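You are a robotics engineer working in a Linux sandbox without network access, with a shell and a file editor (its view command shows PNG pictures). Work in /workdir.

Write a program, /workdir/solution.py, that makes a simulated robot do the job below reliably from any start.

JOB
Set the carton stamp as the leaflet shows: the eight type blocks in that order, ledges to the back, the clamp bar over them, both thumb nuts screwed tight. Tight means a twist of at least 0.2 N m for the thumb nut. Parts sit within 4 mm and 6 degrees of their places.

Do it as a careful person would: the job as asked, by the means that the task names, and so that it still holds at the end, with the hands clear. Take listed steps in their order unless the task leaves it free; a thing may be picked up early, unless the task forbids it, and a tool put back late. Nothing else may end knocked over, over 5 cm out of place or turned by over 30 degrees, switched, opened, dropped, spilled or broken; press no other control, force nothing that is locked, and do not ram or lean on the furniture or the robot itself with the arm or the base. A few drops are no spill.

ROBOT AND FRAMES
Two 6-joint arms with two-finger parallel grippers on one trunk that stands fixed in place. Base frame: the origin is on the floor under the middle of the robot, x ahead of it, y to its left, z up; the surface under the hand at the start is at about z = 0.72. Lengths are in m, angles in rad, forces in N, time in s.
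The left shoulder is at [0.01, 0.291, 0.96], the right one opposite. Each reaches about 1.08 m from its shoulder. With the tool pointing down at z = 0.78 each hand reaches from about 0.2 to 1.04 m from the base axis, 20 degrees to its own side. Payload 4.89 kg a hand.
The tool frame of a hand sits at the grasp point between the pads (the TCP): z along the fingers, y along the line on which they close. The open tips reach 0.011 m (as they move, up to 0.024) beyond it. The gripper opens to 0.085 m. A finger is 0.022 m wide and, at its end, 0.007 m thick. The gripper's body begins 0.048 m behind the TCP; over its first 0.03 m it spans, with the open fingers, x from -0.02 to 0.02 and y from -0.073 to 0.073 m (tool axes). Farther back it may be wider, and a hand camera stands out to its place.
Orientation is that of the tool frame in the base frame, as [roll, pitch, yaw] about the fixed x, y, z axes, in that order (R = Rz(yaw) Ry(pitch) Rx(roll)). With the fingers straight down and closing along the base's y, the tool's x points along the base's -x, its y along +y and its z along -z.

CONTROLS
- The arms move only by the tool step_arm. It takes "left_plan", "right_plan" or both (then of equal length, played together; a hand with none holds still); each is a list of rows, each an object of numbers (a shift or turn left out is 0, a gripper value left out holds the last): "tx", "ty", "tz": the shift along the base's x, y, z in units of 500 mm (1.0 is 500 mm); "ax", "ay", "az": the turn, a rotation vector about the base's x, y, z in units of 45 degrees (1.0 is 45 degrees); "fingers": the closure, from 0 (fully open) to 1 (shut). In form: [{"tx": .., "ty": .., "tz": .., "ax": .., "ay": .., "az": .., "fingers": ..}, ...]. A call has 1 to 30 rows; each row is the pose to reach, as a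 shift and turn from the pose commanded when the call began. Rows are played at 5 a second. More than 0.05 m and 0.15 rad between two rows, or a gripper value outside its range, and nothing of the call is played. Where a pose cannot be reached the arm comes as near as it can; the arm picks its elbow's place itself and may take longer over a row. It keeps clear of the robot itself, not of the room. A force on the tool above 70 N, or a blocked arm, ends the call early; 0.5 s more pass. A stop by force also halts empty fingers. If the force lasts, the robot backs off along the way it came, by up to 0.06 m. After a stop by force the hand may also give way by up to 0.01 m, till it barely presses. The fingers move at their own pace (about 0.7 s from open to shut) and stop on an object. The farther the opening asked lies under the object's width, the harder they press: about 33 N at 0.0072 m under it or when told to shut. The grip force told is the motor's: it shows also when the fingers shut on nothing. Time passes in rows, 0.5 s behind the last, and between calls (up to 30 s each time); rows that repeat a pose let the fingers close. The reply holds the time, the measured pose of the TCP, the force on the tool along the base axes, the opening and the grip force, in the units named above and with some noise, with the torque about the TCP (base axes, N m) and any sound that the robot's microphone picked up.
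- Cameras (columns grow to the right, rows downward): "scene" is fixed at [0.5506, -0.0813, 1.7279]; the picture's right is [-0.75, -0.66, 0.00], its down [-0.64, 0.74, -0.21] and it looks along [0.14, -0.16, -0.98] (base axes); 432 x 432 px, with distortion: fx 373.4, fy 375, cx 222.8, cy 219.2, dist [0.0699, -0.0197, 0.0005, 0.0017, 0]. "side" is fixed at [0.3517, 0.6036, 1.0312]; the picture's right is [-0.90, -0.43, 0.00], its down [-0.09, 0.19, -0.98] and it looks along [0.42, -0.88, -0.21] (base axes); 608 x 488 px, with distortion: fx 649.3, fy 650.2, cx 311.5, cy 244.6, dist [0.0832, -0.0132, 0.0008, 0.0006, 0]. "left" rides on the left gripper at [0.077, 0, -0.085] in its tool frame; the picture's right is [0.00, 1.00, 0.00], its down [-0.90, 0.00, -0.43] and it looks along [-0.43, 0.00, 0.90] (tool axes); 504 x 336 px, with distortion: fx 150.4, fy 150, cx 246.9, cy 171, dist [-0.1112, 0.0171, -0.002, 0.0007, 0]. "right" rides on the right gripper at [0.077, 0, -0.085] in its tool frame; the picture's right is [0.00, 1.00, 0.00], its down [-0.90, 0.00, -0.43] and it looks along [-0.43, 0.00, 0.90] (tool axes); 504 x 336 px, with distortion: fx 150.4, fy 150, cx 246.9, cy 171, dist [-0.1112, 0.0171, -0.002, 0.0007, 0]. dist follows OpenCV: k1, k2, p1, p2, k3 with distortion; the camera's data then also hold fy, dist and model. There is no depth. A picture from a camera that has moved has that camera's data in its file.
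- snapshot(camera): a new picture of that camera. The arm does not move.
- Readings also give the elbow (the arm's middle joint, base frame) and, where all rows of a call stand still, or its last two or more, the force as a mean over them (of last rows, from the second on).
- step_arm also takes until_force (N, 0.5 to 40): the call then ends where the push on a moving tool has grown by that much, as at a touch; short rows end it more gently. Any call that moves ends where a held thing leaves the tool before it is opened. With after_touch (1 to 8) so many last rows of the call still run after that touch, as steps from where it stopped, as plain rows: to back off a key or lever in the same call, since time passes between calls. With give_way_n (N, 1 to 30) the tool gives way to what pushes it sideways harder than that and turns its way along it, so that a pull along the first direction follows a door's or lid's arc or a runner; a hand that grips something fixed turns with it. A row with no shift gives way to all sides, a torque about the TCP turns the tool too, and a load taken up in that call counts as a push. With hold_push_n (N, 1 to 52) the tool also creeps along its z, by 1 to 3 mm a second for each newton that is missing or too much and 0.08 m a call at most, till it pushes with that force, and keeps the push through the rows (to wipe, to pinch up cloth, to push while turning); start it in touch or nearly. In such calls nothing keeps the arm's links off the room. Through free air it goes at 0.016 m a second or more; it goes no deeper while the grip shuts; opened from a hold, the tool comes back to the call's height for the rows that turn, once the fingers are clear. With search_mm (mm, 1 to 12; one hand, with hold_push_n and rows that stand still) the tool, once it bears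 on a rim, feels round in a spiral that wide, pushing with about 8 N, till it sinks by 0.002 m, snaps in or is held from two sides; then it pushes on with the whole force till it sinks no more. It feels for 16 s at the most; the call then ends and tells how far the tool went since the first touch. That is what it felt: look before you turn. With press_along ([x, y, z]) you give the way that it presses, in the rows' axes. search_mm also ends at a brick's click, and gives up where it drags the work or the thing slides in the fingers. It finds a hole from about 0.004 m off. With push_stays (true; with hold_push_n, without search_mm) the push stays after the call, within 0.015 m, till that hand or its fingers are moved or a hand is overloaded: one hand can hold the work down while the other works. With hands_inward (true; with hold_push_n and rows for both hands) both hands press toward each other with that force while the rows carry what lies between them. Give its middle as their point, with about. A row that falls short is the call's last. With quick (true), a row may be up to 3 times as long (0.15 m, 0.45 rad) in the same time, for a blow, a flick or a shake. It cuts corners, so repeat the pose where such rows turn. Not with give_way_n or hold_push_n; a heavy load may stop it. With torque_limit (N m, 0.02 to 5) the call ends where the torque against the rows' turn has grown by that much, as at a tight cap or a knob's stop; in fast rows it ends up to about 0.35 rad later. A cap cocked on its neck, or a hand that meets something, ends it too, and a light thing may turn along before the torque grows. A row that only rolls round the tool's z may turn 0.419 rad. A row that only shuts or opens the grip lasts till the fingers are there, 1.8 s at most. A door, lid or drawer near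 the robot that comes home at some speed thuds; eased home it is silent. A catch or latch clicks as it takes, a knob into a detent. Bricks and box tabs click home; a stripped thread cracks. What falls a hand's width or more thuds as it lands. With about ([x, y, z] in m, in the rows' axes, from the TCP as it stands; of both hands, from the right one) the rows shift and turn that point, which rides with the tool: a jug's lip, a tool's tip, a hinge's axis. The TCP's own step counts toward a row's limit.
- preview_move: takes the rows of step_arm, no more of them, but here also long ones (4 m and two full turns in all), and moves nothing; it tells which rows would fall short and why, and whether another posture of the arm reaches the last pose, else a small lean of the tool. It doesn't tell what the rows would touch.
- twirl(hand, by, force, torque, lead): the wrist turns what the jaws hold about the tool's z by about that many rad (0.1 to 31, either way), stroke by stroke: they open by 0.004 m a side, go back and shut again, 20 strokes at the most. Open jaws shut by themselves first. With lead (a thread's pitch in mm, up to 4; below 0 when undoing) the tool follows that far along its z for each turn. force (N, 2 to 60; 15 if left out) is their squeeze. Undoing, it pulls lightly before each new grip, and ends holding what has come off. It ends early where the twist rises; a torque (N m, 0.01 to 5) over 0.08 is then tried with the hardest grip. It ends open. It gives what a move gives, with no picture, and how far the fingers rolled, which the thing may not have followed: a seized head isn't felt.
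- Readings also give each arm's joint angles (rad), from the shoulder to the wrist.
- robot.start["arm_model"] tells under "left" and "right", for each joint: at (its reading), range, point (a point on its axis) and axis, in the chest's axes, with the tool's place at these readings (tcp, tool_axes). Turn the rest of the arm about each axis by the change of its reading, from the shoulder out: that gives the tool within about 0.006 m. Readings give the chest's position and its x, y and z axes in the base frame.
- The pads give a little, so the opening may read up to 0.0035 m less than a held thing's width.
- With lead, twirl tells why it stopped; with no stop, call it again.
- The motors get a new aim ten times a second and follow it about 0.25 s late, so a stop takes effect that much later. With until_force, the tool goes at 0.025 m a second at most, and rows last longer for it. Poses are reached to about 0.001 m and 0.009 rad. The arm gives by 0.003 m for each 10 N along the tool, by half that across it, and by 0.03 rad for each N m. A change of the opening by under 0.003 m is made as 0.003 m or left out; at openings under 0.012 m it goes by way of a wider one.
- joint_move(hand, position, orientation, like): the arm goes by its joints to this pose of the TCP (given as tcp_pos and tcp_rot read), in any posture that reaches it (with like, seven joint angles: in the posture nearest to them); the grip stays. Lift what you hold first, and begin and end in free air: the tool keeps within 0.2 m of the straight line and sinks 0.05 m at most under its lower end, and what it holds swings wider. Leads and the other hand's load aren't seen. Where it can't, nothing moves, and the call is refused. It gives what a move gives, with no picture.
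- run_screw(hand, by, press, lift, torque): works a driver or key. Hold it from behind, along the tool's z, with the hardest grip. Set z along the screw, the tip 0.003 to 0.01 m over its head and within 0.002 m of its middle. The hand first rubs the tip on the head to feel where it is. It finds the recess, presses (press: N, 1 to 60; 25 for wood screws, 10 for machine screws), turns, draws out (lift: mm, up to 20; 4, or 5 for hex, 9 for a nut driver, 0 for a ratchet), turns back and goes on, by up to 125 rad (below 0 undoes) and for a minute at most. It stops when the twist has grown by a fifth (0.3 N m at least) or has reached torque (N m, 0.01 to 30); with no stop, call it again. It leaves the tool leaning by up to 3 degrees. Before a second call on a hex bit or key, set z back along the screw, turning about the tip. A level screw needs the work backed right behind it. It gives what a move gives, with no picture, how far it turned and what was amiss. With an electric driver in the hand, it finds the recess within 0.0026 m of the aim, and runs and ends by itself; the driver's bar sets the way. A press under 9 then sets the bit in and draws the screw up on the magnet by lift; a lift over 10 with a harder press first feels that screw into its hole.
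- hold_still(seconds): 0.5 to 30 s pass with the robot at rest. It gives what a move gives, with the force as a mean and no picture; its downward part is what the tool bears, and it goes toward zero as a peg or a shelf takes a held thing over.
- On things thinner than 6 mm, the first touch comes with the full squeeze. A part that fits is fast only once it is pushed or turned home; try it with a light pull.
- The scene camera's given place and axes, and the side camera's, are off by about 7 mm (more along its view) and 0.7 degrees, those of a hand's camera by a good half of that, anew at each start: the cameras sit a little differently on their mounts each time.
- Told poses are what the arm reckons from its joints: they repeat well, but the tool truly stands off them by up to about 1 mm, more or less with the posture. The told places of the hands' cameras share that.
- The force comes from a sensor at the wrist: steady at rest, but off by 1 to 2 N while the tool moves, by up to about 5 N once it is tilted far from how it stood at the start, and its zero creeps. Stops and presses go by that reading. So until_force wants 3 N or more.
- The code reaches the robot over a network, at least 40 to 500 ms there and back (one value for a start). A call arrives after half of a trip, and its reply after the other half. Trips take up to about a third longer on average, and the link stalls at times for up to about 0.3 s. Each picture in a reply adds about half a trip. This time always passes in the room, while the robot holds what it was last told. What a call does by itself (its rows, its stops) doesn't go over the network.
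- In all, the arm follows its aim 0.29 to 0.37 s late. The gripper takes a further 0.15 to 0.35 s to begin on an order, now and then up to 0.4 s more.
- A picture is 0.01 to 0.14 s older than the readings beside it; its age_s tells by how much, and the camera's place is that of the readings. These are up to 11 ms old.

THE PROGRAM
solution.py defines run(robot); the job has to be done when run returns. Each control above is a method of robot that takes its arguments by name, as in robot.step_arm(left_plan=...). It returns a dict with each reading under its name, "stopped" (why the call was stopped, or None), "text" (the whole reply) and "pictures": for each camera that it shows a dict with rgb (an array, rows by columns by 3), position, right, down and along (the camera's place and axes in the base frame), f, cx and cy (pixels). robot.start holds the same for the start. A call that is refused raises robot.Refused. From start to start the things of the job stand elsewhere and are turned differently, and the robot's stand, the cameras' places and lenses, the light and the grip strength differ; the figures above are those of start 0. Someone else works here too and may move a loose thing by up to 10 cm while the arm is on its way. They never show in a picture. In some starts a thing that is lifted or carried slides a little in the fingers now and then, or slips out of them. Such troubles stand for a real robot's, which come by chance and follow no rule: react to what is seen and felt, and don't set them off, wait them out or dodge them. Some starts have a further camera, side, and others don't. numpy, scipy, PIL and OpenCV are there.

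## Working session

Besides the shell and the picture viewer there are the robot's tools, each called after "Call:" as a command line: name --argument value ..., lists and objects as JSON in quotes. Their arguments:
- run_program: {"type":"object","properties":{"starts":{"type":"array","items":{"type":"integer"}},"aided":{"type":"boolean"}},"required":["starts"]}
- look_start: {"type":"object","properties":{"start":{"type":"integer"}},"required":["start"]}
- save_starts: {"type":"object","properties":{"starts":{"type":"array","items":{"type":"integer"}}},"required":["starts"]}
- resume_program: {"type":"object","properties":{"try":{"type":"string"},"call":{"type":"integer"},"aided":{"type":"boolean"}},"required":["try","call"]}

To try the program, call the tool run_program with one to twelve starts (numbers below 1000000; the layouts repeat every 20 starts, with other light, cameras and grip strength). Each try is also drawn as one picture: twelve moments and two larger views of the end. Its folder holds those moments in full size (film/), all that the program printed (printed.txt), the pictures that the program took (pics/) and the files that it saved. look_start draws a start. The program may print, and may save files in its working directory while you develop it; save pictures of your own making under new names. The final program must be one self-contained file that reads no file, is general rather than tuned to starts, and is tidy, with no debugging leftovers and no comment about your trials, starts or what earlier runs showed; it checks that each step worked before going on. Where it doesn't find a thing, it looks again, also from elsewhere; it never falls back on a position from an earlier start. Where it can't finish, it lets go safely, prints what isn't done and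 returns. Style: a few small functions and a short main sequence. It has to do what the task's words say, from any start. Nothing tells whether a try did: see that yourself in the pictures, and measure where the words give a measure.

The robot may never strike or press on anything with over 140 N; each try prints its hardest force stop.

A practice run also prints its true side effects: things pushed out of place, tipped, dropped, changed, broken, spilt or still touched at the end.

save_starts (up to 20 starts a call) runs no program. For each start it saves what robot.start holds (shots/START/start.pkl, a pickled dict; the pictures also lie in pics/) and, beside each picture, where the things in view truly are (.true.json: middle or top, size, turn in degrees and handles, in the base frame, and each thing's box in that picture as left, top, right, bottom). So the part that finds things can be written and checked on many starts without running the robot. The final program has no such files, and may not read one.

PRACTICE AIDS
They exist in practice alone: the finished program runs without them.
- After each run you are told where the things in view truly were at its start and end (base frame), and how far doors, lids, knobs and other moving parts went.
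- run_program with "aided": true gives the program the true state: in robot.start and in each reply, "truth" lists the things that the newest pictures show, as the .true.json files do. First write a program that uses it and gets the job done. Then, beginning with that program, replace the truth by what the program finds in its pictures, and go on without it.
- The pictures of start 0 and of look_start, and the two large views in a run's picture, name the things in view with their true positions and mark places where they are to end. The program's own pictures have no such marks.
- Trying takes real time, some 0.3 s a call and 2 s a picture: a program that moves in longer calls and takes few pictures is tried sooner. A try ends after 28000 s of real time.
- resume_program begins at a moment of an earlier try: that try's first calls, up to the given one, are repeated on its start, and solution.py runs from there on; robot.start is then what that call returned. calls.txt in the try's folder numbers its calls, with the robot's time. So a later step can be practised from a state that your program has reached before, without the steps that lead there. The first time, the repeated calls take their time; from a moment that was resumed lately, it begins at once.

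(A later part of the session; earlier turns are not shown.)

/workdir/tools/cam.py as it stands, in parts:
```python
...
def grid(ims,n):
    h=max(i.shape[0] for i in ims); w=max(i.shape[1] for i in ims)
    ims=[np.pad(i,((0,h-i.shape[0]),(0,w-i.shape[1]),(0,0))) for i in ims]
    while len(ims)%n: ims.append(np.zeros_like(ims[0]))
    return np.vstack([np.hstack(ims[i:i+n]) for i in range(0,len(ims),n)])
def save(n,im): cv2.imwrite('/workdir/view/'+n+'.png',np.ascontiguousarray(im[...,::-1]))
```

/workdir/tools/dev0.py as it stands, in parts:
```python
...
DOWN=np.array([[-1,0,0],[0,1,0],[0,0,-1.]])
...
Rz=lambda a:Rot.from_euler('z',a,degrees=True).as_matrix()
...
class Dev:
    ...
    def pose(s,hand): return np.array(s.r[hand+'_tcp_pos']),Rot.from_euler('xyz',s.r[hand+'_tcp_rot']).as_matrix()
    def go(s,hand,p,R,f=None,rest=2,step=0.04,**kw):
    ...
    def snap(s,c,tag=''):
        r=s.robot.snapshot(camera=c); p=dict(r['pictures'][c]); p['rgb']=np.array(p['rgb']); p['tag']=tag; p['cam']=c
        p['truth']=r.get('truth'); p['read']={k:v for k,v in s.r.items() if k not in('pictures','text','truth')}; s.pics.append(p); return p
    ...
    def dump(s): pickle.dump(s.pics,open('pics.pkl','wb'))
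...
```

Call:
run_program --starts '[1]' --aided true

```text
start 1: the program ran to its end; ended at 253 s after 162 calls; force stops 0; side effects: none; picture: runs/005_start1/film.png
truly, at the start (base frame, m): arrows type block middle [0.648, 0.025, 0.747], turned 58.0 degrees; letter l type block middle [0.787, 0.207, 0.747], turned 38.0 degrees; letter i type block middle [0.644, -0.311, 0.747], turned -70.0 degrees; letter g type block middle [0.595, 0.152, 0.735], turned 143.0 degrees; letter a type block middle [0.734, -0.291, 0.747], turned -70.0 degrees; letter r type block middle [0.689, -0.227, 0.747], turned -84.0 degrees; letter f type block middle [0.732, 0.143, 0.747], turned -34.0 degrees; wine glass type block middle [0.633, -0.08, 0.747], turned 19.0 degrees; clamp bar middle [0.885, -0.068, 0.74], turned -90.0 degrees; thumb nut middle [0.78, 0.147, 0.738], turned -90.0 degrees; thumb nut middle [0.808, -0.316, 0.738], turned 146.0 degrees; rubber ball middle [0.88, 0.152, 0.754], turned -90.0 degrees; stamp block middle [0.775, -0.068, 0.754], turned -90.0 degrees
truly, at the end (base frame, m): arrows type block middle [0.758, 0.003, 0.767], turned -90.0 degrees; letter l type block middle [0.773, 0.106, 0.75], turned -9.0 degrees; letter i type block middle [0.758, -0.03, 0.767], turned -90.0 degrees; letter g type block middle [0.758, -0.047, 0.767], turned -91.0 degrees; letter a type block middle [0.758, -0.071, 0.767], turned -91.0 degrees; letter r type block middle [0.758, -0.094, 0.767], turned -91.0 degrees; letter f type block middle [0.758, -0.114, 0.767], turned -91.0 degrees; wine glass type block middle [0.758, -0.137, 0.767], turned -90.0 degrees; clamp bar middle [0.885, -0.068, 0.74], turned -90.0 degrees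; thumb nut middle [0.78, 0.147, 0.738], turned -90.0 degrees; thumb nut middle [0.808, -0.316, 0.738], turned 146.0 degrees; stamp block middle [0.776, -0.068, 0.754], turned -90.0 degrees; type work board middle [0.78, -0.068, 0.731], turned -90.0 degrees; carton stamp leaflet middle [1.063, -0.072, 0.853], turned -89.0 degrees; rubber ball middle [0.88, 0.152, 0.754], turned -90.0 degrees
-22.3  14.  799.1] [1.3, 0.0, 0.6] [0.0, 0.19, 0.02] 0.0281 25.1
STOP stopped in row 10 (left hand): the force on the tool changed by as much as was asked; the commanded pose now lies on the row's line, as far along as the tool got
 down [-22.2  13.3 789.4] [1.2, 0.1, 0.7] [0.01, 0.24, 0.0] 0.0281 25.0
 push [-22.3  16.4 791.6] [0.5, -0.3, 0.0] [0.06, 0.16, 0.0] 0.0281 25.5
grip 4 [ -43.9 -224.1  769. ] [0.4, -0.5, 0.7] [0.04, -0.01, -0.01] 0.0281 24.8
 hover [-22.5  -8.1 799.2] [0.0, -0.1, 0.0] [0.02, -0.02, -0.02] 0.0281 24.8
STOP stopped in row 10 (right hand): the force on the tool changed by as much as was asked; the commanded pose now lies on the row's line, as far along as the tool got
 down [-22.   -7.9 788.9] [0.2, -0.3, 0.6] [0.05, 0.0, -0.02] 0.0281 24.9
 dx0.002 [-21.6  -8.4 790.3] [-3.2, -0.4, -0.5] [0.02, 0.08, -0.03] 0.0281 24.5
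 dx-0.002 [-22.6  -8.4 791.4] [0.1, -0.6, -0.6] [0.11, -0.05, -0.02] 0.0281 24.8
 dx0 [-22.6  -8.5 791.4] [-0.1, -0.6, -0.7] [0.09, -0.08, -0.02] 0.0281 24.5
 push [-21.8  -4.9 790.3] [0.1, -0.5, -0.2] [0.09, 0.0, -0.03] 0.0281 25.1
grip 5 [ -89.6 -161.   770.1] [-0.3, -0.9, 2.7] [0.13, -0.01, -0.01] 0.0281 25.1
 hover [-21.8 -32.3 799.5] [0.0, -0.4, 0.0] [0.06, -0.01, -0.01] 0.0281 24.9
STOP stopped in row 10 (right hand): the force on the tool changed by as much as was asked; the commanded pose now lies on the row's line, as far along as the tool got
 down [-21.8 -32.1 790.3] [-0.2, -0.5, 1.1] [0.06, -0.02, -0.01] 0.0281 25.3
 push [-22.2 -29.6 792.2] [0.2, -0.2, -0.5] [0.02, 0.03, -0.02] 0.0281 24.8
grip 6 [-43.8 206.6 769.7] [1.0, 0.4, 0.5] [-0.05, 0.17, -0.01] 0.0281 25.0
 hover [-21.5 -53.4 798.5] [1.6, -0.6, 0.3] [0.08, 0.23, 0.02] 0.0281 24.6
STOP stopped in row 9 (left hand): the force on the tool changed by as much as was asked; the commanded pose now lies on the row's line, as far along as the tool got
 down [-22.1 -53.3 789.7] [0.1, -0.3, 0.9] [0.02, 0.01, 0.0] 0.0281 24.4
 push [-22.2 -50.3 791.6] [1.3, -0.7, -0.2] [0.1, 0.19, 0.01] 0.0281 25.0
grip 7 [-141.   -16.6  769.2] [1.3, -0.7, 0.4] [0.09, 0.19, 0.01] 0.0281 24.7
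 hover [-21.8 -73.1 818.9] [1.1, -0.3, -0.3] [0.05, 0.17, 0.0] 0.0281 24.8
STOP stopped in row 23 (left hand): the force on the tool changed by as much as was asked; the commanded pose now lies on the row's line, as far along as the tool got
 down [-22.3 -72.9 789.1] [0.9, -0.9, 0.3] [0.15, 0.15, 0.01] 0.0281 24.5
 push [-21.7 -71.5 790.8] [0.3, -0.5, -0.4] [0.03, 0.19, 0.0] 0.0281 24.6
```

```bash
cd /workdir; head -30 runs/005_start1/printed.txt | cut -c1-130 | grep -v "changed by as much"; cat > /tmp/a.py <<'E'
import sys; sys.path.insert(0,'tools')
from cam import *
P=pickle.load(open('runs/005_start1/pics.pkl','rb'))
up=lambda im,k:cv2.resize(im,None,fx=k,fy=k,interpolation=cv2.INTER_CUBIC)
save('a',grid([up(P[i]['rgb'][60:260,150:350],2) for i in(4,5,2,10,14,18,30,31)],4))
E
python /tmp/a.py
```

```text
touch 0.044 [-96.1 157.2 753.9] [0.9, -0.2, 0.7] [0.04, 0.16, 0.02] 0.0443 0.0
touch 0.028 [-96.  156.8 755.3] [0.7, 0.1, 1.2] [-0.02, 0.13, 0.01] 0.0284 0.0
touch 0.012 [-95.9 156.8 756. ] [1.0, 0.0, 1.3] [0.02, 0.18, 0.02] 0.0122 0.0
grip 0 [-125.1   90.2  769.3] [1.1, -0.2, 0.3] [0.03, 0.17, 0.01] 0.0281 24.9
 hover [-21.9  70.8 799.5] [0.6, 0.1, -0.1] [-0.02, 0.1, 0.02] 0.0281 24.9
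 down [-22.6  70.8 795.3] [-0.1, 0.1, 1.1] [-0.04, 0.15, 0.01] 0.0281 24.6
 dx0.002 [-19.9  71.5 797.9] [0.3, 0.0, -0.4] [-0.01, 0.05, 0.0] 0.0281 25.0
 dx-0.002 [-24.   71.3 797.1] [1.2, -0.5, -0.2] [0.08, 0.18, 0.0] 0.0281 24.3
 dx0 [-22.2  71.  797.1] [0.3, -0.4, 0.0] [0.06, 0.04, 0.02] 0.0281 24.7
 push [-21.7  74.3 797.8] [0.9, -0.2, -0.2] [0.02, 0.13, -0.01] 0.0281 24.6
grip 1 [ 16.6 273.8 769. ] [0.7, 0.5, -0.4] [-0.07, 0.12, 0.0] 0.0281 24.7
STOP stopped in row 9 (left hand): the held thing left the tool; the commanded pose is now the measured one
 hover [-21.6  43.9 805.6] [0.9, -2.0, 19.8] [0.1, 0.25, 0.01] 0.0 15.0
 down [-21.7  44.9 806.1] [1.7, -0.5, 3.1] [0.05, 0.14, -0.01] 0.0 15.1
 push [-23.4  49.3 807.1] [1.3, -0.1, 0.2] [0.01, 0.17, -0.01] 0.0 20.1
grip 2 [-133.1 -249.3  769. ] [-0.3, -0.2, 0.5] [0.04, -0.05, -0.04] 0.0281 24.3
 hover [-22.2  26.5 800. ] [0.1, -0.3, 0.4] [0.02, 0.0, -0.01] 0.0281 25.1
 down [-22.1  26.9 789.3] [-0.6, -0.4, 1.1] [0.06, -0.05, 0.02] 0.0281 24.5
 push [-22.1  29.9 791.4] [-0.5, -0.8, -0.1] [0.12, -0.04, -0.01] 0.0281 24.4
grip 3 [-179.   224.2  757.4] [1.8, -0.1, 2.1] [0.05, 0.21, 0.01] 0.0281 25.1
 hover [-22.3  14.  799.1] [1.3, 0.0, 0.6] [0.0, 0.19, 0.02] 0.0281 25.1
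 down [-22.2  13.3 789.4] [1.2, 0.1, 0.7] [0.01, 0.24, 0.0] 0.0281 25.0
 push [-22.3  16.4 791.6] [0.5, -0.3, 0.0] [0.06, 0.16, 0.0] 0.0281 25.5
```

View /workdir/view/a.png

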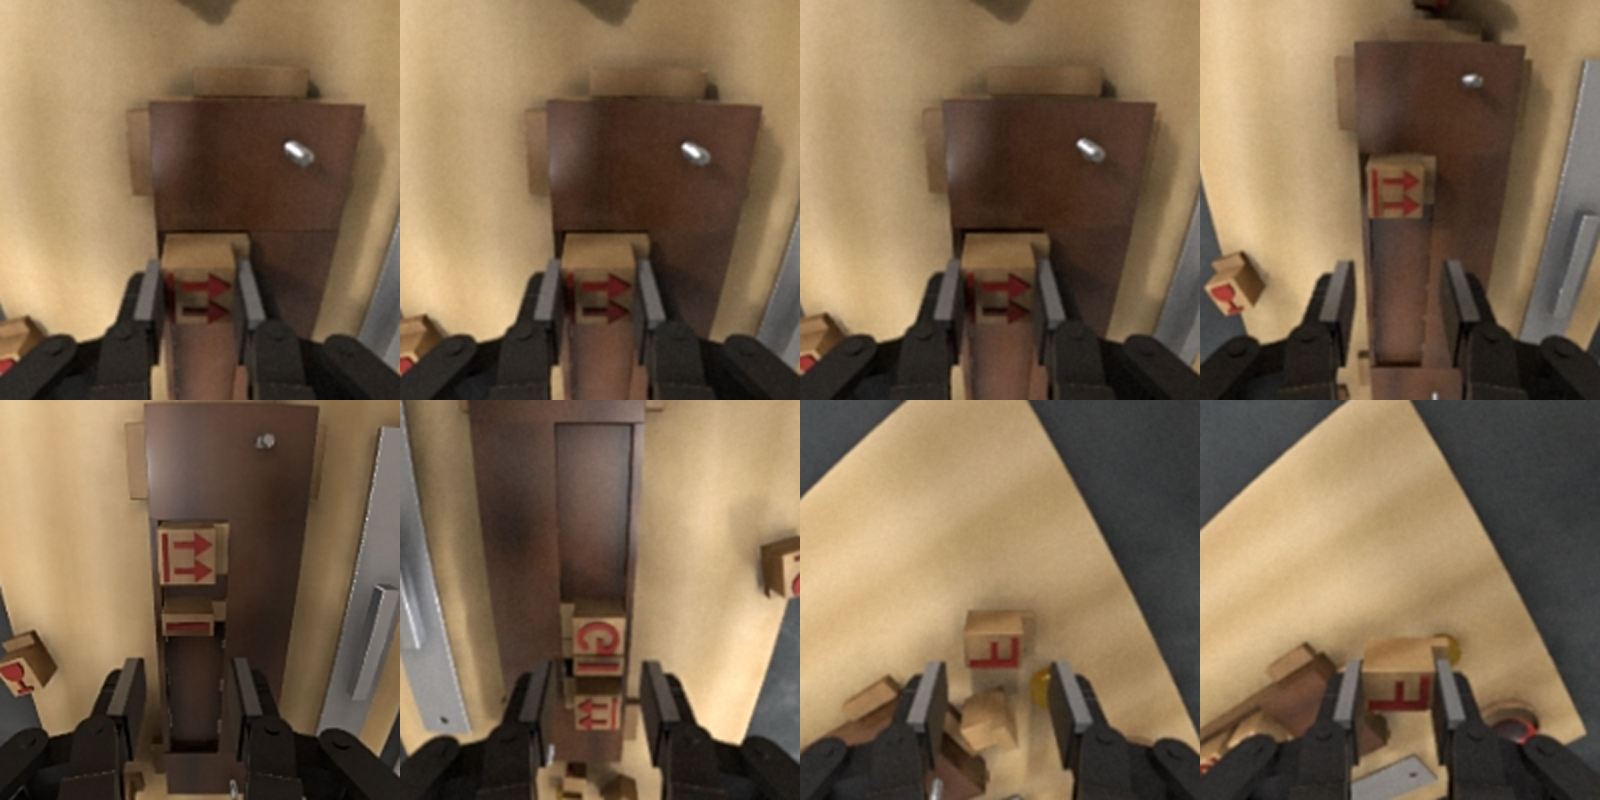

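```bash
cd /workdir
cat tools/dev0.py - > solution.py <<'E'
S={'left':np.array([.7765,-.06724,0]),'right':np.array([.7771,-.0670,0])}
def run(robot):
    D=Dev(robot); D.r=robot.hold_still(seconds=0.5)
    def say(h,t):
        r=D.r; print(t,r['t'],((np.array(r[h+'_tcp_pos'])-S[h])*1000).round(1),r[h+'_wrist_force'],r[h+'_wrist_torque'],r[h+'_gripper_width'],r[h+'_grasp_force'],r[h+'_joint angles'][6])
    extra=lambda:print([l for l in D.r['text'].split('\n') if not l.startswith(('left_','right_','chest','t:'))])
    h='right'; D.go('left',[0.6,0.4,0.9],DOWN)
    R=Rz(90)@DOWN; c=np.array([.8864,-.0668-0.02,0.739+0.0242])
    D.go(h,[c[0],c[1],0.84],R,0.65); D.go(h,c+[0,0,.03],R); D.snap(h); D.go(h,c,R,step=0.01); D.go(h,c,R,1,rest=3); say(h,'grip')
    D.go(h,c+[0,0,0.055],R,step=0.015); say(h,'lift'); D.snap(h)
    g=S[h]+[0.0142,-0.02,0.759+0.007+0.0242]
    D.go(h,g+[0,0,0.028],R,step=0.015); D.go(h,g+[0,0,0.025],R); D.snap(h); say(h,'hover')
    D.go(h,g+[0,0,-0.003],R,step=0.0015,until_force=5,rest=0); say(h,'down'); D.snap(h)
    if D.pose(h)[0][2]>g[2]+0.004:
        D.r=robot.step_arm(right_plan=[{}]*5,hold_push_n=8,search_mm=3); say(h,'search'); extra()
    p=D.pose(h)[0]; D.go(h,p,R,0.78); D.go(h,p+[0,0,0.05],R); D.snap(h); D.snap('side')
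    for h,n,sg in(('right',(.80998,-.3151),-1),('left',(.78094,.1476),1)):
        R=DOWN if sg<0 else Rz(-90)@DOWN; c=np.array([*n,0.735+0.0238])
        D.go(h,[*n,0.84],R,0.58); D.go(h,c+[0,0,.03],R); D.go(h,c,R,step=0.01); D.go(h,c,R,1,rest=3); say(h,'grip')
        D.go(h,c+[0,0,0.055],R); g=S[h]+[0.0142,sg*0.124,0.776+0.003+0.0238]
        D.go(h,g+[0,0,0.01],R,step=0.02); D.go(h,g+[0,0,0.004],R); D.snap(h)
        D.go(h,g+[0,0,-0.01],R,step=0.001,until_force=4,rest=0); say(h,'down'); D.snap(h)
        if sg<0: D.r=robot.step_arm(**{h+'_plan':[{}]*5},hold_push_n=5); say(h,'push'); extra()
        for k in range(7):
            D.r=robot.twirl(hand=h,by=12.5,torque=0.35,lead=1.0 if sg<0 else 1.5); say(h,'twirl'); extra()
            if D.r['stopped']: break
        p,R=D.pose(h); D.go(h,p+[0,0,0.05],R); D.snap(h); D.snap('side'); print([t for t in D.pics[-1]['truth'] if 'nut' in t['name']])
        D.go(h,[0.6,0.4*sg,0.9],R)
    D.dump()
E
```

```text
(no output)
```

Call:
resume_program --try "runs/005_start1" --call 162 --aided true

```text
start 1: the program ran to its end; ended at 1172 s after 62 calls; force stops 0; side effects: none; picture: runs/006_start1/film.png
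truly, at the start (base frame, m): arrows type block middle [0.648, 0.025, 0.747], turned 58.0 degrees; letter l type block middle [0.787, 0.207, 0.747], turned 38.0 degrees; letter i type block middle [0.644, -0.311, 0.747], turned -70.0 degrees; letter g type block middle [0.595, 0.152, 0.735], turned 143.0 degrees; letter a type block middle [0.734, -0.291, 0.747], turned -70.0 degrees; letter r type block middle [0.689, -0.227, 0.747], turned -84.0 degrees; letter f type block middle [0.732, 0.143, 0.747], turned -34.0 degrees; wine glass type block middle [0.633, -0.08, 0.747], turned 19.0 degrees; clamp bar middle [0.885, -0.068, 0.74], turned -90.0 degrees; thumb nut middle [0.78, 0.147, 0.738], turned -90.0 degrees; thumb nut middle [0.808, -0.316, 0.738], turned 146.0 degrees; rubber ball middle [0.88, 0.152, 0.754], turned -90.0 degrees; stamp block middle [0.775, -0.068, 0.754], turned -90.0 degrees
truly, at the end (base frame, m): arrows type block middle [0.757, 0.002, 0.767], turned -90.0 degrees; letter l type block middle [0.772, 0.105, 0.75], turned -9.0 degrees; letter i type block middle [0.757, -0.031, 0.767], turned -90.0 degrees; letter g type block middle [0.757, -0.049, 0.767], turned -90.0 degrees; letter a type block middle [0.757, -0.072, 0.767], turned -90.0 degrees; letter r type block middle [0.757, -0.095, 0.767], turned -90.0 degrees; letter f type block middle [0.757, -0.115, 0.767], turned -90.0 degrees; wine glass type block middle [0.757, -0.138, 0.767], turned -90.0 degrees; clamp bar middle [0.788, -0.069, 0.768], turned -90.0 degrees; thumb nut middle [0.789, 0.054, 0.771], turned 174.0 degrees; thumb nut middle [0.788, -0.194, 0.771], turned 81.0 degrees; rubber ball middle [0.88, 0.151, 0.754], turned -90.0 degrees; stamp block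 middle [0.774, -0.069, 0.754], turned -90.0 degrees; type work board middle [0.779, -0.069, 0.731], turned -90.0 degrees
truly, parts that move: lid left corner tab turns from 85 (shut) to 0 (open) degrees: -0.1 at the start, -0.1 to -0.1 on the way, -0.1 at the end; lid left corner tab turns from 85 (shut) to 0 (open) degrees: -0 at the start, -0 to -0 on the way, -0 at the end; lid left corner tab turns from 85 (shut) to 0 (open) degrees: -0 at the start, -0 to -0 on the way, -0 at the end; lid left corner tab turns from 85 (shut) to 0 (open) degrees: 0.1 at the start, 0.1 to 0.1 on the way, 0.1 at the end; lid left flap turns from 73 (shut) to 0 (open) degrees: 16.4 at the start, 16.4 to 16.4 on the way, 16.4 at the end; lid left corner tab turns from 85 (shut) to 0 (open) degrees: -0.1 at the start, -0.1 to -0.1 on the way, -0.1 at the end
ngers rolled: 12.497', 'strokes: 6']
twirl 472.1 [  11.5 -125.7  791.9] [0.1, -0.2, -0.3] [0.03, 0.02, -0.05] 0.0389 0.0 -0.07
['fingers rolled: 12.497', 'strokes: 6']
twirl 540.5 [  11.8 -124.6  792.4] [0.5, -1.2, -0.4] [0.15, 0.04, -0.04] 0.0385 0.0 1.492
['fingers rolled: 10.996', 'strokes: 8']
twirl 601.0 [  11.8 -125.3  792.1] [-0.7, -1.1, -0.6] [0.13, -0.12, -0.07] 0.0389 0.0 1.4
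['fingers rolled: 12.497', 'strokes: 5']
twirl 660.6 [  12.1 -125.3  792.2] [-0.3, -0.9, -1.2] [0.15, -0.04, -0.05] 0.0392 0.1 1.321
['fingers rolled: 12.497', 'strokes: 5']
twirl 718.5 [  11.8 -125.2  792.7] [0.1, -1.3, -0.5] [0.16, 0.03, -0.06] 0.04 0.1 1.229
['fingers rolled: 12.497', 'strokes: 5']
[{'name': 'thumb nut', 'centre': [0.78, 0.146, 0.738], 'size': [0.026, 0.026, 0.012], 'yaw': -90.0, 'tilt': 0, 'foot_top_z': [0.732, 0.744]}, {'name': 'thumb nut', 'centre': [0.788, -0.194, 0.771], 'size': [0.026, 0.026, 0.012], 'yaw': 81.0, 'tilt': 0, 'foot_top_z': [0.765, 0.777]}]
grip 731.8 [  4.7 214.6 758.5] [1.4, -0.6, -0.1] [0.09, 0.24, -0.01] 0.0259 24.5 -1.375
STOP stopped in row 8 (left hand): the force on the tool changed by as much as was asked; the commanded pose now lies on the row's line, as far along as the tool got
down 739.2 [ 14.6 124.  802.5] [0.6, -0.9, -0.1] [0.13, 0.17, -0.01] 0.0259 24.6 -1.276
twirl 789.7 [ 12.6 122.9 801.5] [1.2, -0.3, -0.5] [0.03, 0.22, -0.04] 0.0396 0.0 -1.208
['fingers rolled: 12.497', 'strokes: 5']
twirl 841.5 [ 12.4 122.5 799.1] [0.9, -0.5, -0.7] [0.05, 0.17, -0.03] 0.0389 0.1 -1.14
['fingers rolled: 12.497', 'strokes: 5']
twirl 894.3 [ 12.6 121.9 798.3] [1.0, -0.1, -0.9] [-0.01, 0.2, -0.03] 0.0385 0.1 -1.072
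['fingers rolled: 12.497', 'strokes: 6']
twirl 971.8 [ 12.3 121.9 798.1] [1.1, -0.9, -0.1] [0.09, 0.2, -0.03] 0.0385 0.1 -1.025
['fingers rolled: 9.39', 'strokes: 9']
twirl 1031.5 [ 13.3 121.7 796.9] [1.1, -0.1, 0.1] [0.0, 0.2, -0.03] 0.0389 0.1 -0.944
['fingers rolled: 12.497', 'strokes: 6']
twirl 1090.2 [ 13.1 121.4 796.7] [1.2, -0.5, -0.2] [0.05, 0.21, -0.04] 0.0389 0.2 -0.85
['fingers rolled: 12.497', 'strokes: 6']
twirl 1167.1 [ 13.  121.9 796.7] [1.6, -0.7, -0.2] [0.09, 0.25, -0.01] 0.0396 0.1 0.946
['fingers rolled: 8.657', 'strokes: 10']
[{'name': 'thumb nut', 'centre': [0.789, 0.054, 0.771], 'size': [0.026, 0.026, 0.012], 'yaw': 174.0, 'tilt': 0, 'foot_top_z': [0.765, 0.777]}, {'name': 'thumb nut', 'centre': [0.788, -0.194, 0.771], 'size': [0.026, 0.026, 0.012], 'yaw': 81.0, 'tilt': 0, 'foot_top_z': [0.765, 0.777]}]
```

```bash
cd /workdir; head -22 runs/006_start1/printed.txt | cut -c1-200; cat > /tmp/a.py <<'E'
import sys; sys.path.insert(0,'tools')
from cam import *
P=pickle.load(open('runs/006_start1/pics.pkl','rb'))
up=lambda im,k:cv2.resize(im,None,fx=k,fy=k,interpolation=cv2.INTER_CUBIC)
for p in P: print(p['cam'],[(t['centre'],t['tilt'],t['foot_top_z']) for t in p['truth'] if t['name'] in('clamp bar','stamp block')])
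save('a',grid([up(P[i]['rgb'][0:250,120:370],1.6) for i in(2,3,4,6,7,12)]+[up(P[i]['rgb'][225:358,130:263],3) for i in(5,13)],4))
E
python /tmp/a.py
```

```text
grip 266.9 [109.3 -19.4 764.1] [-0.2, -0.4, -0.5] [0.07, -0.04, -0.01] 0.0119 25.3 -1.335
lift 268.8 [109.4 -20.6 817.4] [-0.2, -0.3, -2.9] [0.01, -0.06, -0.06] 0.0119 24.9 -1.342
hover 272.9 [ 14.4 -20.1 815.1] [0.0, -0.7, -1.9] [0.06, 0.0, -0.02] 0.0119 24.6 -1.307
STOP stopped in row 9 (right hand): the force on the tool changed by as much as was asked; the commanded pose now lies on the row's line, as far along as the tool got
down 275.5 [ 14.3 -19.7 805.8] [-0.2, -0.1, -2.2] [0.05, -0.06, -0.02] 0.0119 24.6 -1.312
search 294.2 [ 12.5 -20.1 791.1] [1.2, 0.9, 5.5] [0.11, 0.01, -0.3] 0.0119 24.7 -1.333
["right joints allow a turn about the tool's z of: [4.363, -1.571]", 'the right tool went since the first touch: [-0.002, -0.0001, -0.0007]']
grip 306.9 [  34.  -248.2  759.1] [-0.1, -0.2, 0.2] [0.05, -0.04, -0.03] 0.0259 24.7 -0.037
STOP stopped in row 8 (right hand): the force on the tool changed by as much as was asked; the commanded pose now lies on the row's line, as far along as the tool got
down 314.8 [  14.1 -123.5  803.1] [0.2, -0.6, 0.7] [0.1, 0.0, -0.02] 0.0259 25.2 0.133
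push 316.8 [  14.8 -124.8  801.6] [0.3, -2.6, 3.7] [0.03, -0.07, -0.01] 0.0259 24.8 0.133
["right joints allow a turn about the tool's z of: [2.793, -3.142]"]
twirl 368.1 [  11.6 -125.3  795.8] [0.0, -0.2, -0.5] [0.04, -0.04, -0.05] 0.0389 0.0 0.061
['fingers rolled: 12.497', 'strokes: 6']
twirl 420.5 [  12.1 -125.2  793.8] [-0.3, -0.7, -0.3] [0.1, -0.07, -0.05] 0.0389 0.0 0.003
['fingers rolled: 12.497', 'strokes: 6']
twirl 472.1 [  11.5 -125.7  791.9] [0.1, -0.2, -0.3] [0.03, 0.02, -0.05] 0.0389 0.0 -0.07
['fingers rolled: 12.497', 'strokes: 6']
twirl 540.5 [  11.8 -124.6  792.4] [0.5, -1.2, -0.4] [0.15, 0.04, -0.04] 0.0385 0.0 1.492
['fingers rolled: 10.996', 'strokes: 8']
twirl 601.0 [  11.8 -125.3  792.1] [-0.7, -1.1, -0.6] [0.13, -0.12, -0.07] 0.0389 0.0 1.4
['fingers rolled: 12.497', 'strokes: 5']
right [([0.885, -0.068, 0.74], 0, [0.732, 0.749]), ([0.776, -0.068, 0.754], 0, [0.732, 0.776])]
right [([0.886, -0.069, 0.794], 1, [0.784, 0.803]), ([0.776, -0.068, 0.754], 0, [0.732, 0.776])]
right [([0.791, -0.069, 0.792], 0, [0.783, 0.801]), ([0.776, -0.068, 0.754], 0, [0.732, 0.776])]
right [([0.791, -0.069, 0.782], 2, [0.769, 0.795]), ([0.776, -0.068, 0.754], 0, [0.732, 0.776])]
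right [([0.787, -0.069, 0.768], 0, [0.76, 0.777]), ([0.774, -0.07, 0.754], 0, [0.732, 0.776])]
side [([0.787, -0.069, 0.768], 0, [0.76, 0.777]), ([0.774, -0.07, 0.754], 0, [0.732, 0.776])]
right [([0.787, -0.069, 0.768], 0, [0.76, 0.777]), ([0.774, -0.07, 0.754], 0, [0.732, 0.776])]
right [([0.787, -0.069, 0.768], 0, [0.76, 0.777]), ([0.774, -0.07, 0.754], 0, [0.732, 0.776])]
right [([0.788, -0.069, 0.768], 0, [0.76, 0.777]), ([0.774, -0.07, 0.754], 0, [0.732, 0.776])]
side [([0.788, -0.069, 0.768], 0, [0.76, 0.777]), ([0.774, -0.07, 0.754], 0, [0.732, 0.776])]
left [([0.788, -0.069, 0.768], 0, [0.76, 0.777]), ([0.774, -0.07, 0.754], 0, [0.732, 0.776])]
left [([0.788, -0.069, 0.768], 0, [0.76, 0.777]), ([0.774, -0.07, 0.754], 0, [0.732, 0.776])]
left [([0.788, -0.069, 0.768], 0, [0.76, 0.777]), ([0.774, -0.069, 0.754], 0, [0.732, 0.776])]
side [([0.788, -0.069, 0.768], 0, [0.76, 0.777]), ([0.774, -0.069, 0.754], 0, [0.732, 0.776])]
```

View /workdir/view/a.png

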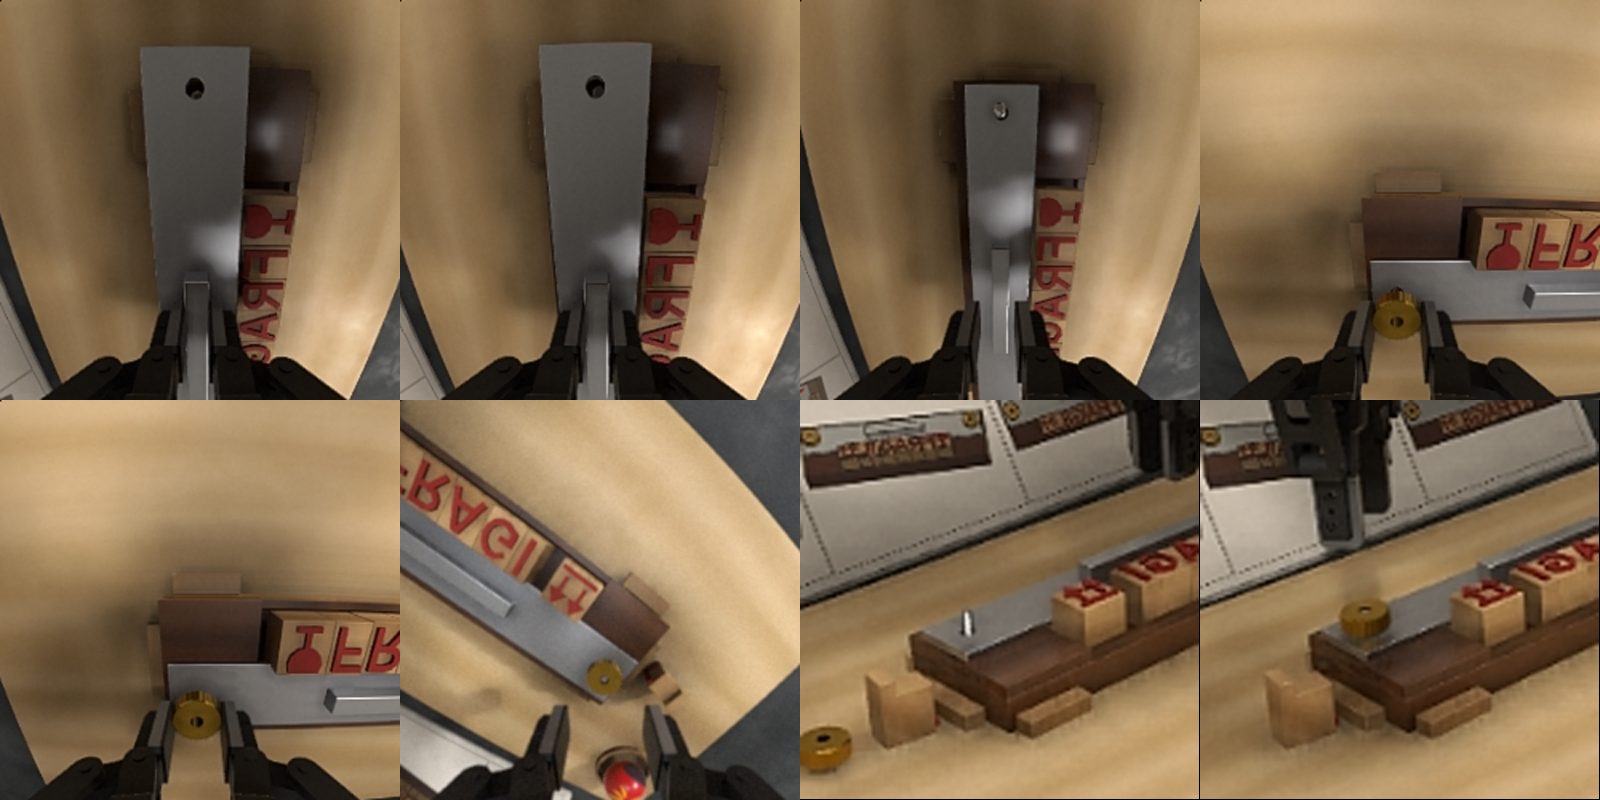

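```bash
cd /workdir; sed -n '1,2p;26,32p' runs/006_start1/calls.txt; grep -n "314\." runs/006_start1/calls.txt
cat tools/dev0.py - > solution.py <<'E'
S={'left':np.array([.7765,-.06724,0]),'right':np.array([.7771,-.0670,0])}
def run(robot):
    D=Dev(robot); D.r=robot.hold_still(seconds=0.5)
    def say(t,tr=False):
        r=D.r; print(t,r['t'],((np.array(r[h+'_tcp_pos'])-S[h])*1000).round(1),r[h+'_wrist_force'],r[h+'_wrist_torque'][2],r[h+'_gripper_width'],r[h+'_joint angles'][6],[(t['centre'],t['yaw'],t['tilt']) for t in D.snap(h)['truth'] if 'nut' in t['name'] and t['centre'][1]<0] if tr else '')
    h='right'
    def roll(a,dz,step=0.4,f=None,**kw):
        n=int(abs(a)/step)+1
        D.r=robot.step_arm(right_plan=[dict(az=-a/(np.pi/4)*min(1,(i+1)/n),tz=dz/0.5*min(1,(i+1)/n)) for i in range(min(30,n+2))],**kw)
        if D.r['stopped']: print(D.r['stopped'][:90])
    def grip(f): D.r=robot.step_arm(right_plan=[dict(fingers=f)]*3)
    g=S[h]+[0.0118,-0.1253,0.806]
    D.go(h,D.pose(h)[0]+[0,0,.004],DOWN); D.go(h,g,Rz(160)@DOWN); D.go(h,g,Rz(160)@DOWN); say('hover',1)
    D.go(h,g+[0,0,-0.014],Rz(160)@DOWN,step=0.001,until_force=4,rest=0); say('down',1)
    D.r=robot.step_arm(right_plan=[dict(tz=-0.001/0.5)]*3); say('press',1)
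    for k in range(11):
        try: roll(5.5,-0.0009,torque_limit=0.15)
        except robot.Refused as e: print(e); roll(5.5,0,torque_limit=0.15)
        say('roll',1)
        tight=D.r['stopped']
        grip(0.6); roll(-2.7-D.r[h+'_joint angles'][6],0); grip(1)
        if tight: break
    say('zero',1)
    for k in range(12):
        roll(0.1,0,0.03); say('t',k%3==2)
    grip(0.6); say('open',1)
    r=robot.twirl(hand=h,by=3,torque=0.25,lead=1.0); print(r['text'][-200:],r['stopped'])
E
```

```text
1 2.9 s step_arm
2 5.8 s step_arm
26 42.4 s snapshot
27 44.0 s step_arm
28 44.1 s snapshot
29 46.3 s step_arm
30 47.6 s step_arm
31 49.0 s step_arm
32 50.5 s step_arm
190:190 314.8 s step_arm
```

Call:
resume_program --try "runs/006_start1" --call 190 --aided true

```text
start 1: the program ran to its end; ended at 462 s after 69 calls; force stops 0; side effects: none; picture: runs/007_start1/film.png
truly, at the start (base frame, m): arrows type block middle [0.648, 0.025, 0.747], turned 58.0 degrees; letter l type block middle [0.787, 0.207, 0.747], turned 38.0 degrees; letter i type block middle [0.644, -0.311, 0.747], turned -70.0 degrees; letter g type block middle [0.595, 0.152, 0.735], turned 143.0 degrees; letter a type block middle [0.734, -0.291, 0.747], turned -70.0 degrees; letter r type block middle [0.689, -0.227, 0.747], turned -84.0 degrees; letter f type block middle [0.732, 0.143, 0.747], turned -34.0 degrees; wine glass type block middle [0.633, -0.08, 0.747], turned 19.0 degrees; clamp bar middle [0.885, -0.068, 0.74], turned -90.0 degrees; thumb nut middle [0.78, 0.147, 0.738], turned -90.0 degrees; thumb nut middle [0.808, -0.316, 0.738], turned 146.0 degrees; rubber ball middle [0.88, 0.152, 0.754], turned -90.0 degrees; stamp block middle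 [0.775, -0.068, 0.754], turned -90.0 degrees
truly, at the end (base frame, m): arrows type block middle [0.757, 0.003, 0.767], turned -90.0 degrees; letter l type block middle [0.772, 0.105, 0.75], turned -9.0 degrees; letter i type block middle [0.757, -0.03, 0.767], turned -90.0 degrees; letter g type block middle [0.757, -0.048, 0.767], turned -90.0 degrees; letter a type block middle [0.756, -0.071, 0.767], turned -90.0 degrees; letter r type block middle [0.756, -0.094, 0.767], turned -90.0 degrees; letter f type block middle [0.756, -0.115, 0.767], turned -90.0 degrees; wine glass type block middle [0.756, -0.137, 0.767], turned -90.0 degrees; clamp bar middle [0.788, -0.068, 0.768], turned -90.0 degrees; thumb nut middle [0.78, 0.146, 0.738], turned -90.0 degrees; thumb nut middle [0.788, -0.193, 0.771], turned -38.0 degrees; stamp block middle [0.774, -0.069, 0.754], turned -90.0 degrees; type work board middle [0.779, -0.069, 0.731], turned -90.0 degrees; carton stamp leaflet middle [1.063, -0.072, 0.853], turned -89.0 degrees; rubber ball middle [0.88, 0.151, 0.754], turned -90.0 degrees
.5 [  11.7 -125.5  803.2] [0.0, -0.7, 2.2] 0.0 0.0259 -2.669 [([0.791, -0.194, 0.782], -54.0, 1)]
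roll 331.6 [  11.4 -125.8  802.7] [-2.5, -2.0, 3.2] -0.04 0.0259 2.845 [([0.791, -0.192, 0.782], -10.0, 2)]
roll 343.6 [  11.7 -125.4  800.5] [-0.1, -0.3, -0.2] -0.04 0.0256 2.787 [([0.789, -0.193, 0.776], 35.0, 0)]
roll 355.0 [  11.5 -125.2  799.4] [-0.3, -0.5, -0.2] -0.08 0.0256 2.805 [([0.789, -0.193, 0.775], 80.0, 0)]
roll 366.9 [  11.9 -125.3  798.3] [-0.4, -0.2, -0.5] -0.06 0.0256 2.798 [([0.789, -0.193, 0.774], 126.0, 0)]
roll 378.3 [  12.  -125.1  797.8] [-0.4, -0.8, -0.2] -0.06 0.0256 2.803 [([0.789, -0.193, 0.773], 170.0, 0)]
roll 390.0 [  11.5 -125.2  797. ] [-0.1, -1.0, -0.5] -0.07 0.0256 2.803 [([0.789, -0.192, 0.773], -144.0, 0)]
roll 401.7 [  11.7 -125.4  795.8] [-0.4, -0.4, -0.1] -0.09 0.0256 2.798 [([0.789, -0.193, 0.772], -99.0, 0)]
stopped in row 15 (right hand): the torque grew by the amount asked; the commanded pose is
roll 413.0 [  11.7 -125.2  794.8] [-0.1, -0.5, 0.1] -0.23 0.0252 2.428 [([0.788, -0.193, 0.771], -28.0, 0)]
zero 420.3 [  11.6 -125.   794.9] [0.2, -0.8, 0.2] -0.04 0.0256 -2.704 [([0.788, -0.193, 0.771], -27.0, 0)]
t 422.4 [  11.6 -125.   794.9] [-0.1, -1.3, -0.5] 0.14 0.0256 -2.613 
t 424.4 [  11.5 -125.   794.8] [0.0, -0.2, -0.2] 0.1 0.0259 -2.513 
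t 426.3 [  11.4 -124.9  794.8] [0.2, 0.0, -0.4] 0.07 0.0259 -2.407 [([0.788, -0.193, 0.771], -33.0, 0)]
t 428.4 [  11.6 -125.1  794.8] [-0.7, -0.5, 0.4] -0.01 0.0256 -2.311 
t 430.3 [  11.6 -125.1  794.7] [-0.1, -0.8, -0.2] 0.03 0.0252 -2.21 
t 432.2 [  11.5 -125.   794.7] [-0.6, -0.4, 0.4] 0.12 0.0252 -2.115 [([0.788, -0.193, 0.771], -34.0, 0)]
t 434.4 [  11.4 -124.9  794.7] [0.7, -0.7, -0.5] 0.11 0.0256 -2.018 
t 436.3 [  11.4 -124.8  794.6] [-0.8, -0.6, 0.0] 0.06 0.0259 -1.916 
t 438.2 [  11.5 -125.   794.6] [0.6, -0.1, -0.3] 0.07 0.0259 -1.813 [([0.788, -0.193, 0.771], -36.0, 0)]
t 440.3 [  11.5 -125.1  794.6] [0.7, -0.5, -0.6] 0.02 0.0256 -1.709 
t 442.2 [  11.5 -125.   794.6] [0.9, -0.5, -0.3] 0.06 0.0252 -1.613 
t 444.2 [  11.5 -124.8  794.6] [-0.8, -0.1, 0.7] 0.14 0.0256 -1.513 [([0.788, -0.193, 0.771], -37.0, 0)]
open 445.9 [  11.5 -124.8  794.6] [0.0, -0.3, -0.4] -0.06 0.0349 -1.504 [([0.788, -0.193, 0.771], -37.0, 0)]
431]
chest position: [-0.0, -0.0001, 0.96]
chest axes: [[1.0, 0.0, 0.0], [0.0, 1.0, 0.0], [0.0, 0.0, 1.0]]
fingers rolled: 0.977
strokes: 2
stopped: the twist at the wrist rose to the torque asked for the twist at the wrist rose to the torque asked for
```

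```bash
cd /workdir; head -16 runs/007_start1/printed.txt | cut -c1-200
```

```text
hover 324.2 [  11.8 -125.5  805.9] [0.0, -0.2, -0.9] -0.04 0.0259 -2.669 [([0.792, -0.194, 0.785], -54.0, 1)]
STOP stopped in row 5 (right hand): the force on the tool changed by as much as was asked; the commanded pose now lies on the row's line, as far along as the tool got
down 326.0 [  11.7 -125.5  803.2] [0.1, -0.8, 0.3] 0.0 0.0259 -2.669 [([0.791, -0.194, 0.782], -54.0, 1)]
press 327.5 [  11.7 -125.5  803.2] [0.0, -0.7, 2.2] 0.0 0.0259 -2.669 [([0.791, -0.194, 0.782], -54.0, 1)]
roll 331.6 [  11.4 -125.8  802.7] [-2.5, -2.0, 3.2] -0.04 0.0259 2.845 [([0.791, -0.192, 0.782], -10.0, 2)]
roll 343.6 [  11.7 -125.4  800.5] [-0.1, -0.3, -0.2] -0.04 0.0256 2.787 [([0.789, -0.193, 0.776], 35.0, 0)]
roll 355.0 [  11.5 -125.2  799.4] [-0.3, -0.5, -0.2] -0.08 0.0256 2.805 [([0.789, -0.193, 0.775], 80.0, 0)]
roll 366.9 [  11.9 -125.3  798.3] [-0.4, -0.2, -0.5] -0.06 0.0256 2.798 [([0.789, -0.193, 0.774], 126.0, 0)]
roll 378.3 [  12.  -125.1  797.8] [-0.4, -0.8, -0.2] -0.06 0.0256 2.803 [([0.789, -0.193, 0.773], 170.0, 0)]
roll 390.0 [  11.5 -125.2  797. ] [-0.1, -1.0, -0.5] -0.07 0.0256 2.803 [([0.789, -0.192, 0.773], -144.0, 0)]
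roll 401.7 [  11.7 -125.4  795.8] [-0.4, -0.4, -0.1] -0.09 0.0256 2.798 [([0.789, -0.193, 0.772], -99.0, 0)]
stopped in row 15 (right hand): the torque grew by the amount asked; the commanded pose is
roll 413.0 [  11.7 -125.2  794.8] [-0.1, -0.5, 0.1] -0.23 0.0252 2.428 [([0.788, -0.193, 0.771], -28.0, 0)]
zero 420.3 [  11.6 -125.   794.9] [0.2, -0.8, 0.2] -0.04 0.0256 -2.704 [([0.788, -0.193, 0.771], -27.0, 0)]
t 422.4 [  11.6 -125.   794.9] [-0.1, -1.3, -0.5] 0.14 0.0256 -2.613 
t 424.4 [  11.5 -125.   794.8] [0.0, -0.2, -0.2] 0.1 0.0259 -2.513 
```

```bash
cd /workdir
grep -n " 420\." runs/007_start1/calls.txt
cat tools/dev0.py - > solution.py <<'E'
def run(robot):
    D=Dev(robot); D.r=robot.hold_still(seconds=0.5)
    def say(t,tr=False):
        r=D.r; print(t,r[h+'_wrist_torque'][2],r[h+'_gripper_width'],r[h+'_grasp_force'],r[h+'_joint angles'][6],[t['yaw'] for t in D.snap(h)['truth'] if 'nut' in t['name'] and t['centre'][1]<0] if tr else '',(r['stopped'] or '')[-30:])
    h='right'
    def roll(a,step=0.4,rest=0,**kw):
        n=int(abs(a)/step)+1
        D.r=robot.step_arm(right_plan=[dict(az=-a/(np.pi/4)*min(1,(i+1)/n)) for i in range(min(30,n+rest))],**kw)
    def grip(f): D.r=robot.step_arm(right_plan=[dict(fingers=f)]*3)
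    def loosen(): grip(1); roll(-0.5,0.1); grip(0.6); roll(-2.5-D.r[h+'_joint angles'][6]); say('-- loose',1); grip(1)
    say('zero',1)
    for k in range(8): roll(0.025); say('t',1)
    for st in(0.04,0.15,0.4):
        loosen(); roll(1.15,st); roll(1.15,st); say(f'roll {st}',1); grip(0.6); say('open',1)
    for tq in(0.15,0.2,0.25,0.28,0.32):
        loosen(); D.r=robot.twirl(hand=h,by=3,torque=tq,lead=1.0,force=60); say(f'twirl {tq} {D.r["fingers rolled"]} {D.r["strokes"]}',1)
E
```

```text
239:239 420.3 s step_arm
240:240 420.5 s snapshot
```

Call:
resume_program --try "runs/007_start1" --call 239 --aided true

```text
start 1: the program ran to its end; ended at 599 s after 91 calls; force stops 0; side effects: none; picture: runs/008_start1/film.png
truly, at the start (base frame, m): arrows type block middle [0.648, 0.025, 0.747], turned 58.0 degrees; letter l type block middle [0.787, 0.207, 0.747], turned 38.0 degrees; letter i type block middle [0.644, -0.311, 0.747], turned -70.0 degrees; letter g type block middle [0.595, 0.152, 0.735], turned 143.0 degrees; letter a type block middle [0.734, -0.291, 0.747], turned -70.0 degrees; letter r type block middle [0.689, -0.227, 0.747], turned -84.0 degrees; letter f type block middle [0.732, 0.143, 0.747], turned -34.0 degrees; wine glass type block middle [0.633, -0.08, 0.747], turned 19.0 degrees; clamp bar middle [0.885, -0.068, 0.74], turned -90.0 degrees; thumb nut middle [0.78, 0.147, 0.738], turned -90.0 degrees; thumb nut middle [0.808, -0.316, 0.738], turned 146.0 degrees; rubber ball middle [0.88, 0.152, 0.754], turned -90.0 degrees; stamp block middle [0.775, -0.068, 0.754], turned -90.0 degrees
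truly, at the end (base frame, m): arrows type block middle [0.757, 0.003, 0.767], turned -90.0 degrees; letter l type block middle [0.772, 0.106, 0.75], turned -9.0 degrees; letter i type block middle [0.757, -0.03, 0.767], turned -90.0 degrees; letter g type block middle [0.757, -0.048, 0.767], turned -90.0 degrees; letter a type block middle [0.756, -0.071, 0.767], turned -90.0 degrees; letter r type block middle [0.756, -0.094, 0.767], turned -90.0 degrees; letter f type block middle [0.757, -0.114, 0.767], turned -90.0 degrees; wine glass type block middle [0.756, -0.137, 0.767], turned -90.0 degrees; clamp bar middle [0.788, -0.068, 0.768], turned -90.0 degrees; thumb nut middle [0.78, 0.146, 0.738], turned -90.0 degrees; thumb nut middle [0.788, -0.193, 0.771], turned -37.0 degrees; stamp block middle [0.774, -0.068, 0.754], turned -90.0 degrees; type work board middle [0.779, -0.069, 0.731], turned -90.0 degrees; carton stamp leaflet middle [1.063, -0.072, 0.853], turned -89.0 degrees; rubber ball middle [0.88, 0.151, 0.754], turned -90.0 degrees
zero -0.03 0.0256 24.8 -2.704 [-27.0] 
t 0.11 0.0256 24.8 -2.691 [-28.0] 
t 0.12 0.0256 24.3 -2.665 [-30.0] 
t 0.14 0.0256 24.7 -2.642 [-31.0] 
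t 0.19 0.0256 24.9 -2.615 [-32.0] 
t 0.18 0.0256 24.9 -2.59 [-33.0] 
t 0.18 0.0256 24.8 -2.562 [-33.0] 
t 0.15 0.0256 24.5 -2.539 [-33.0] 
t 0.15 0.0259 25.1 -2.515 [-34.0] 
-- loose -0.04 0.0346 0.2 -2.498 [-17.0] 
roll 0.04 0.06 0.0259 24.6 -0.201 [-37.0] 
open -0.06 0.0338 0.0 -0.199 [-37.0] 
-- loose -0.04 0.0346 0.1 -2.508 [-30.0] 
roll 0.15 0.06 0.0259 24.6 -0.204 [-37.0] 
open -0.02 0.0338 0.0 -0.204 [-37.0] 
-- loose -0.06 0.0346 0.0 -2.498 [-30.0] 
roll 0.4 0.11 0.0259 24.9 -0.206 [-39.0] 
open -0.04 0.0338 0.1 -0.204 [-39.0] 
-- loose -0.05 0.0346 0.1 -2.498 [-31.0] 
twirl 0.15 0.017 2 -0.05 0.0396 0.1 -2.313 [-26.0] t rose to the torque asked for
-- loose -0.05 0.0346 0.0 -2.498 [3.0] 
twirl 0.2 0.75 2 -0.05 0.0396 0.0 -2.264 [-29.0] t rose to the torque asked for
-- loose -0.04 0.0346 0.1 -2.501 [0.0] 
twirl 0.25 0.803 2 -0.06 0.0396 0.1 -2.136 [-35.0] t rose to the torque asked for
-- loose -0.05 0.0346 0.1 -2.505 [-9.0] 
twirl 0.28 0.82 2 -0.05 0.0385 0.2 -2.079 [-36.0] t rose to the torque asked for
-- loose -0.06 0.0346 0.0 -2.505 [-12.0] 
twirl 0.32 3.002 2 -0.04 0.0385 0.0 0.49 [-37.0]
```

```bash
cd /workdir; head -5 runs/008_start1/printed.txt | cut -c1-200
```

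```text
zero -0.03 0.0256 24.8 -2.704 [-27.0] 
t 0.11 0.0256 24.8 -2.691 [-28.0] 
t 0.12 0.0256 24.3 -2.665 [-30.0] 
t 0.14 0.0256 24.7 -2.642 [-31.0] 
t 0.19 0.0256 24.9 -2.615 [-32.0] 
```

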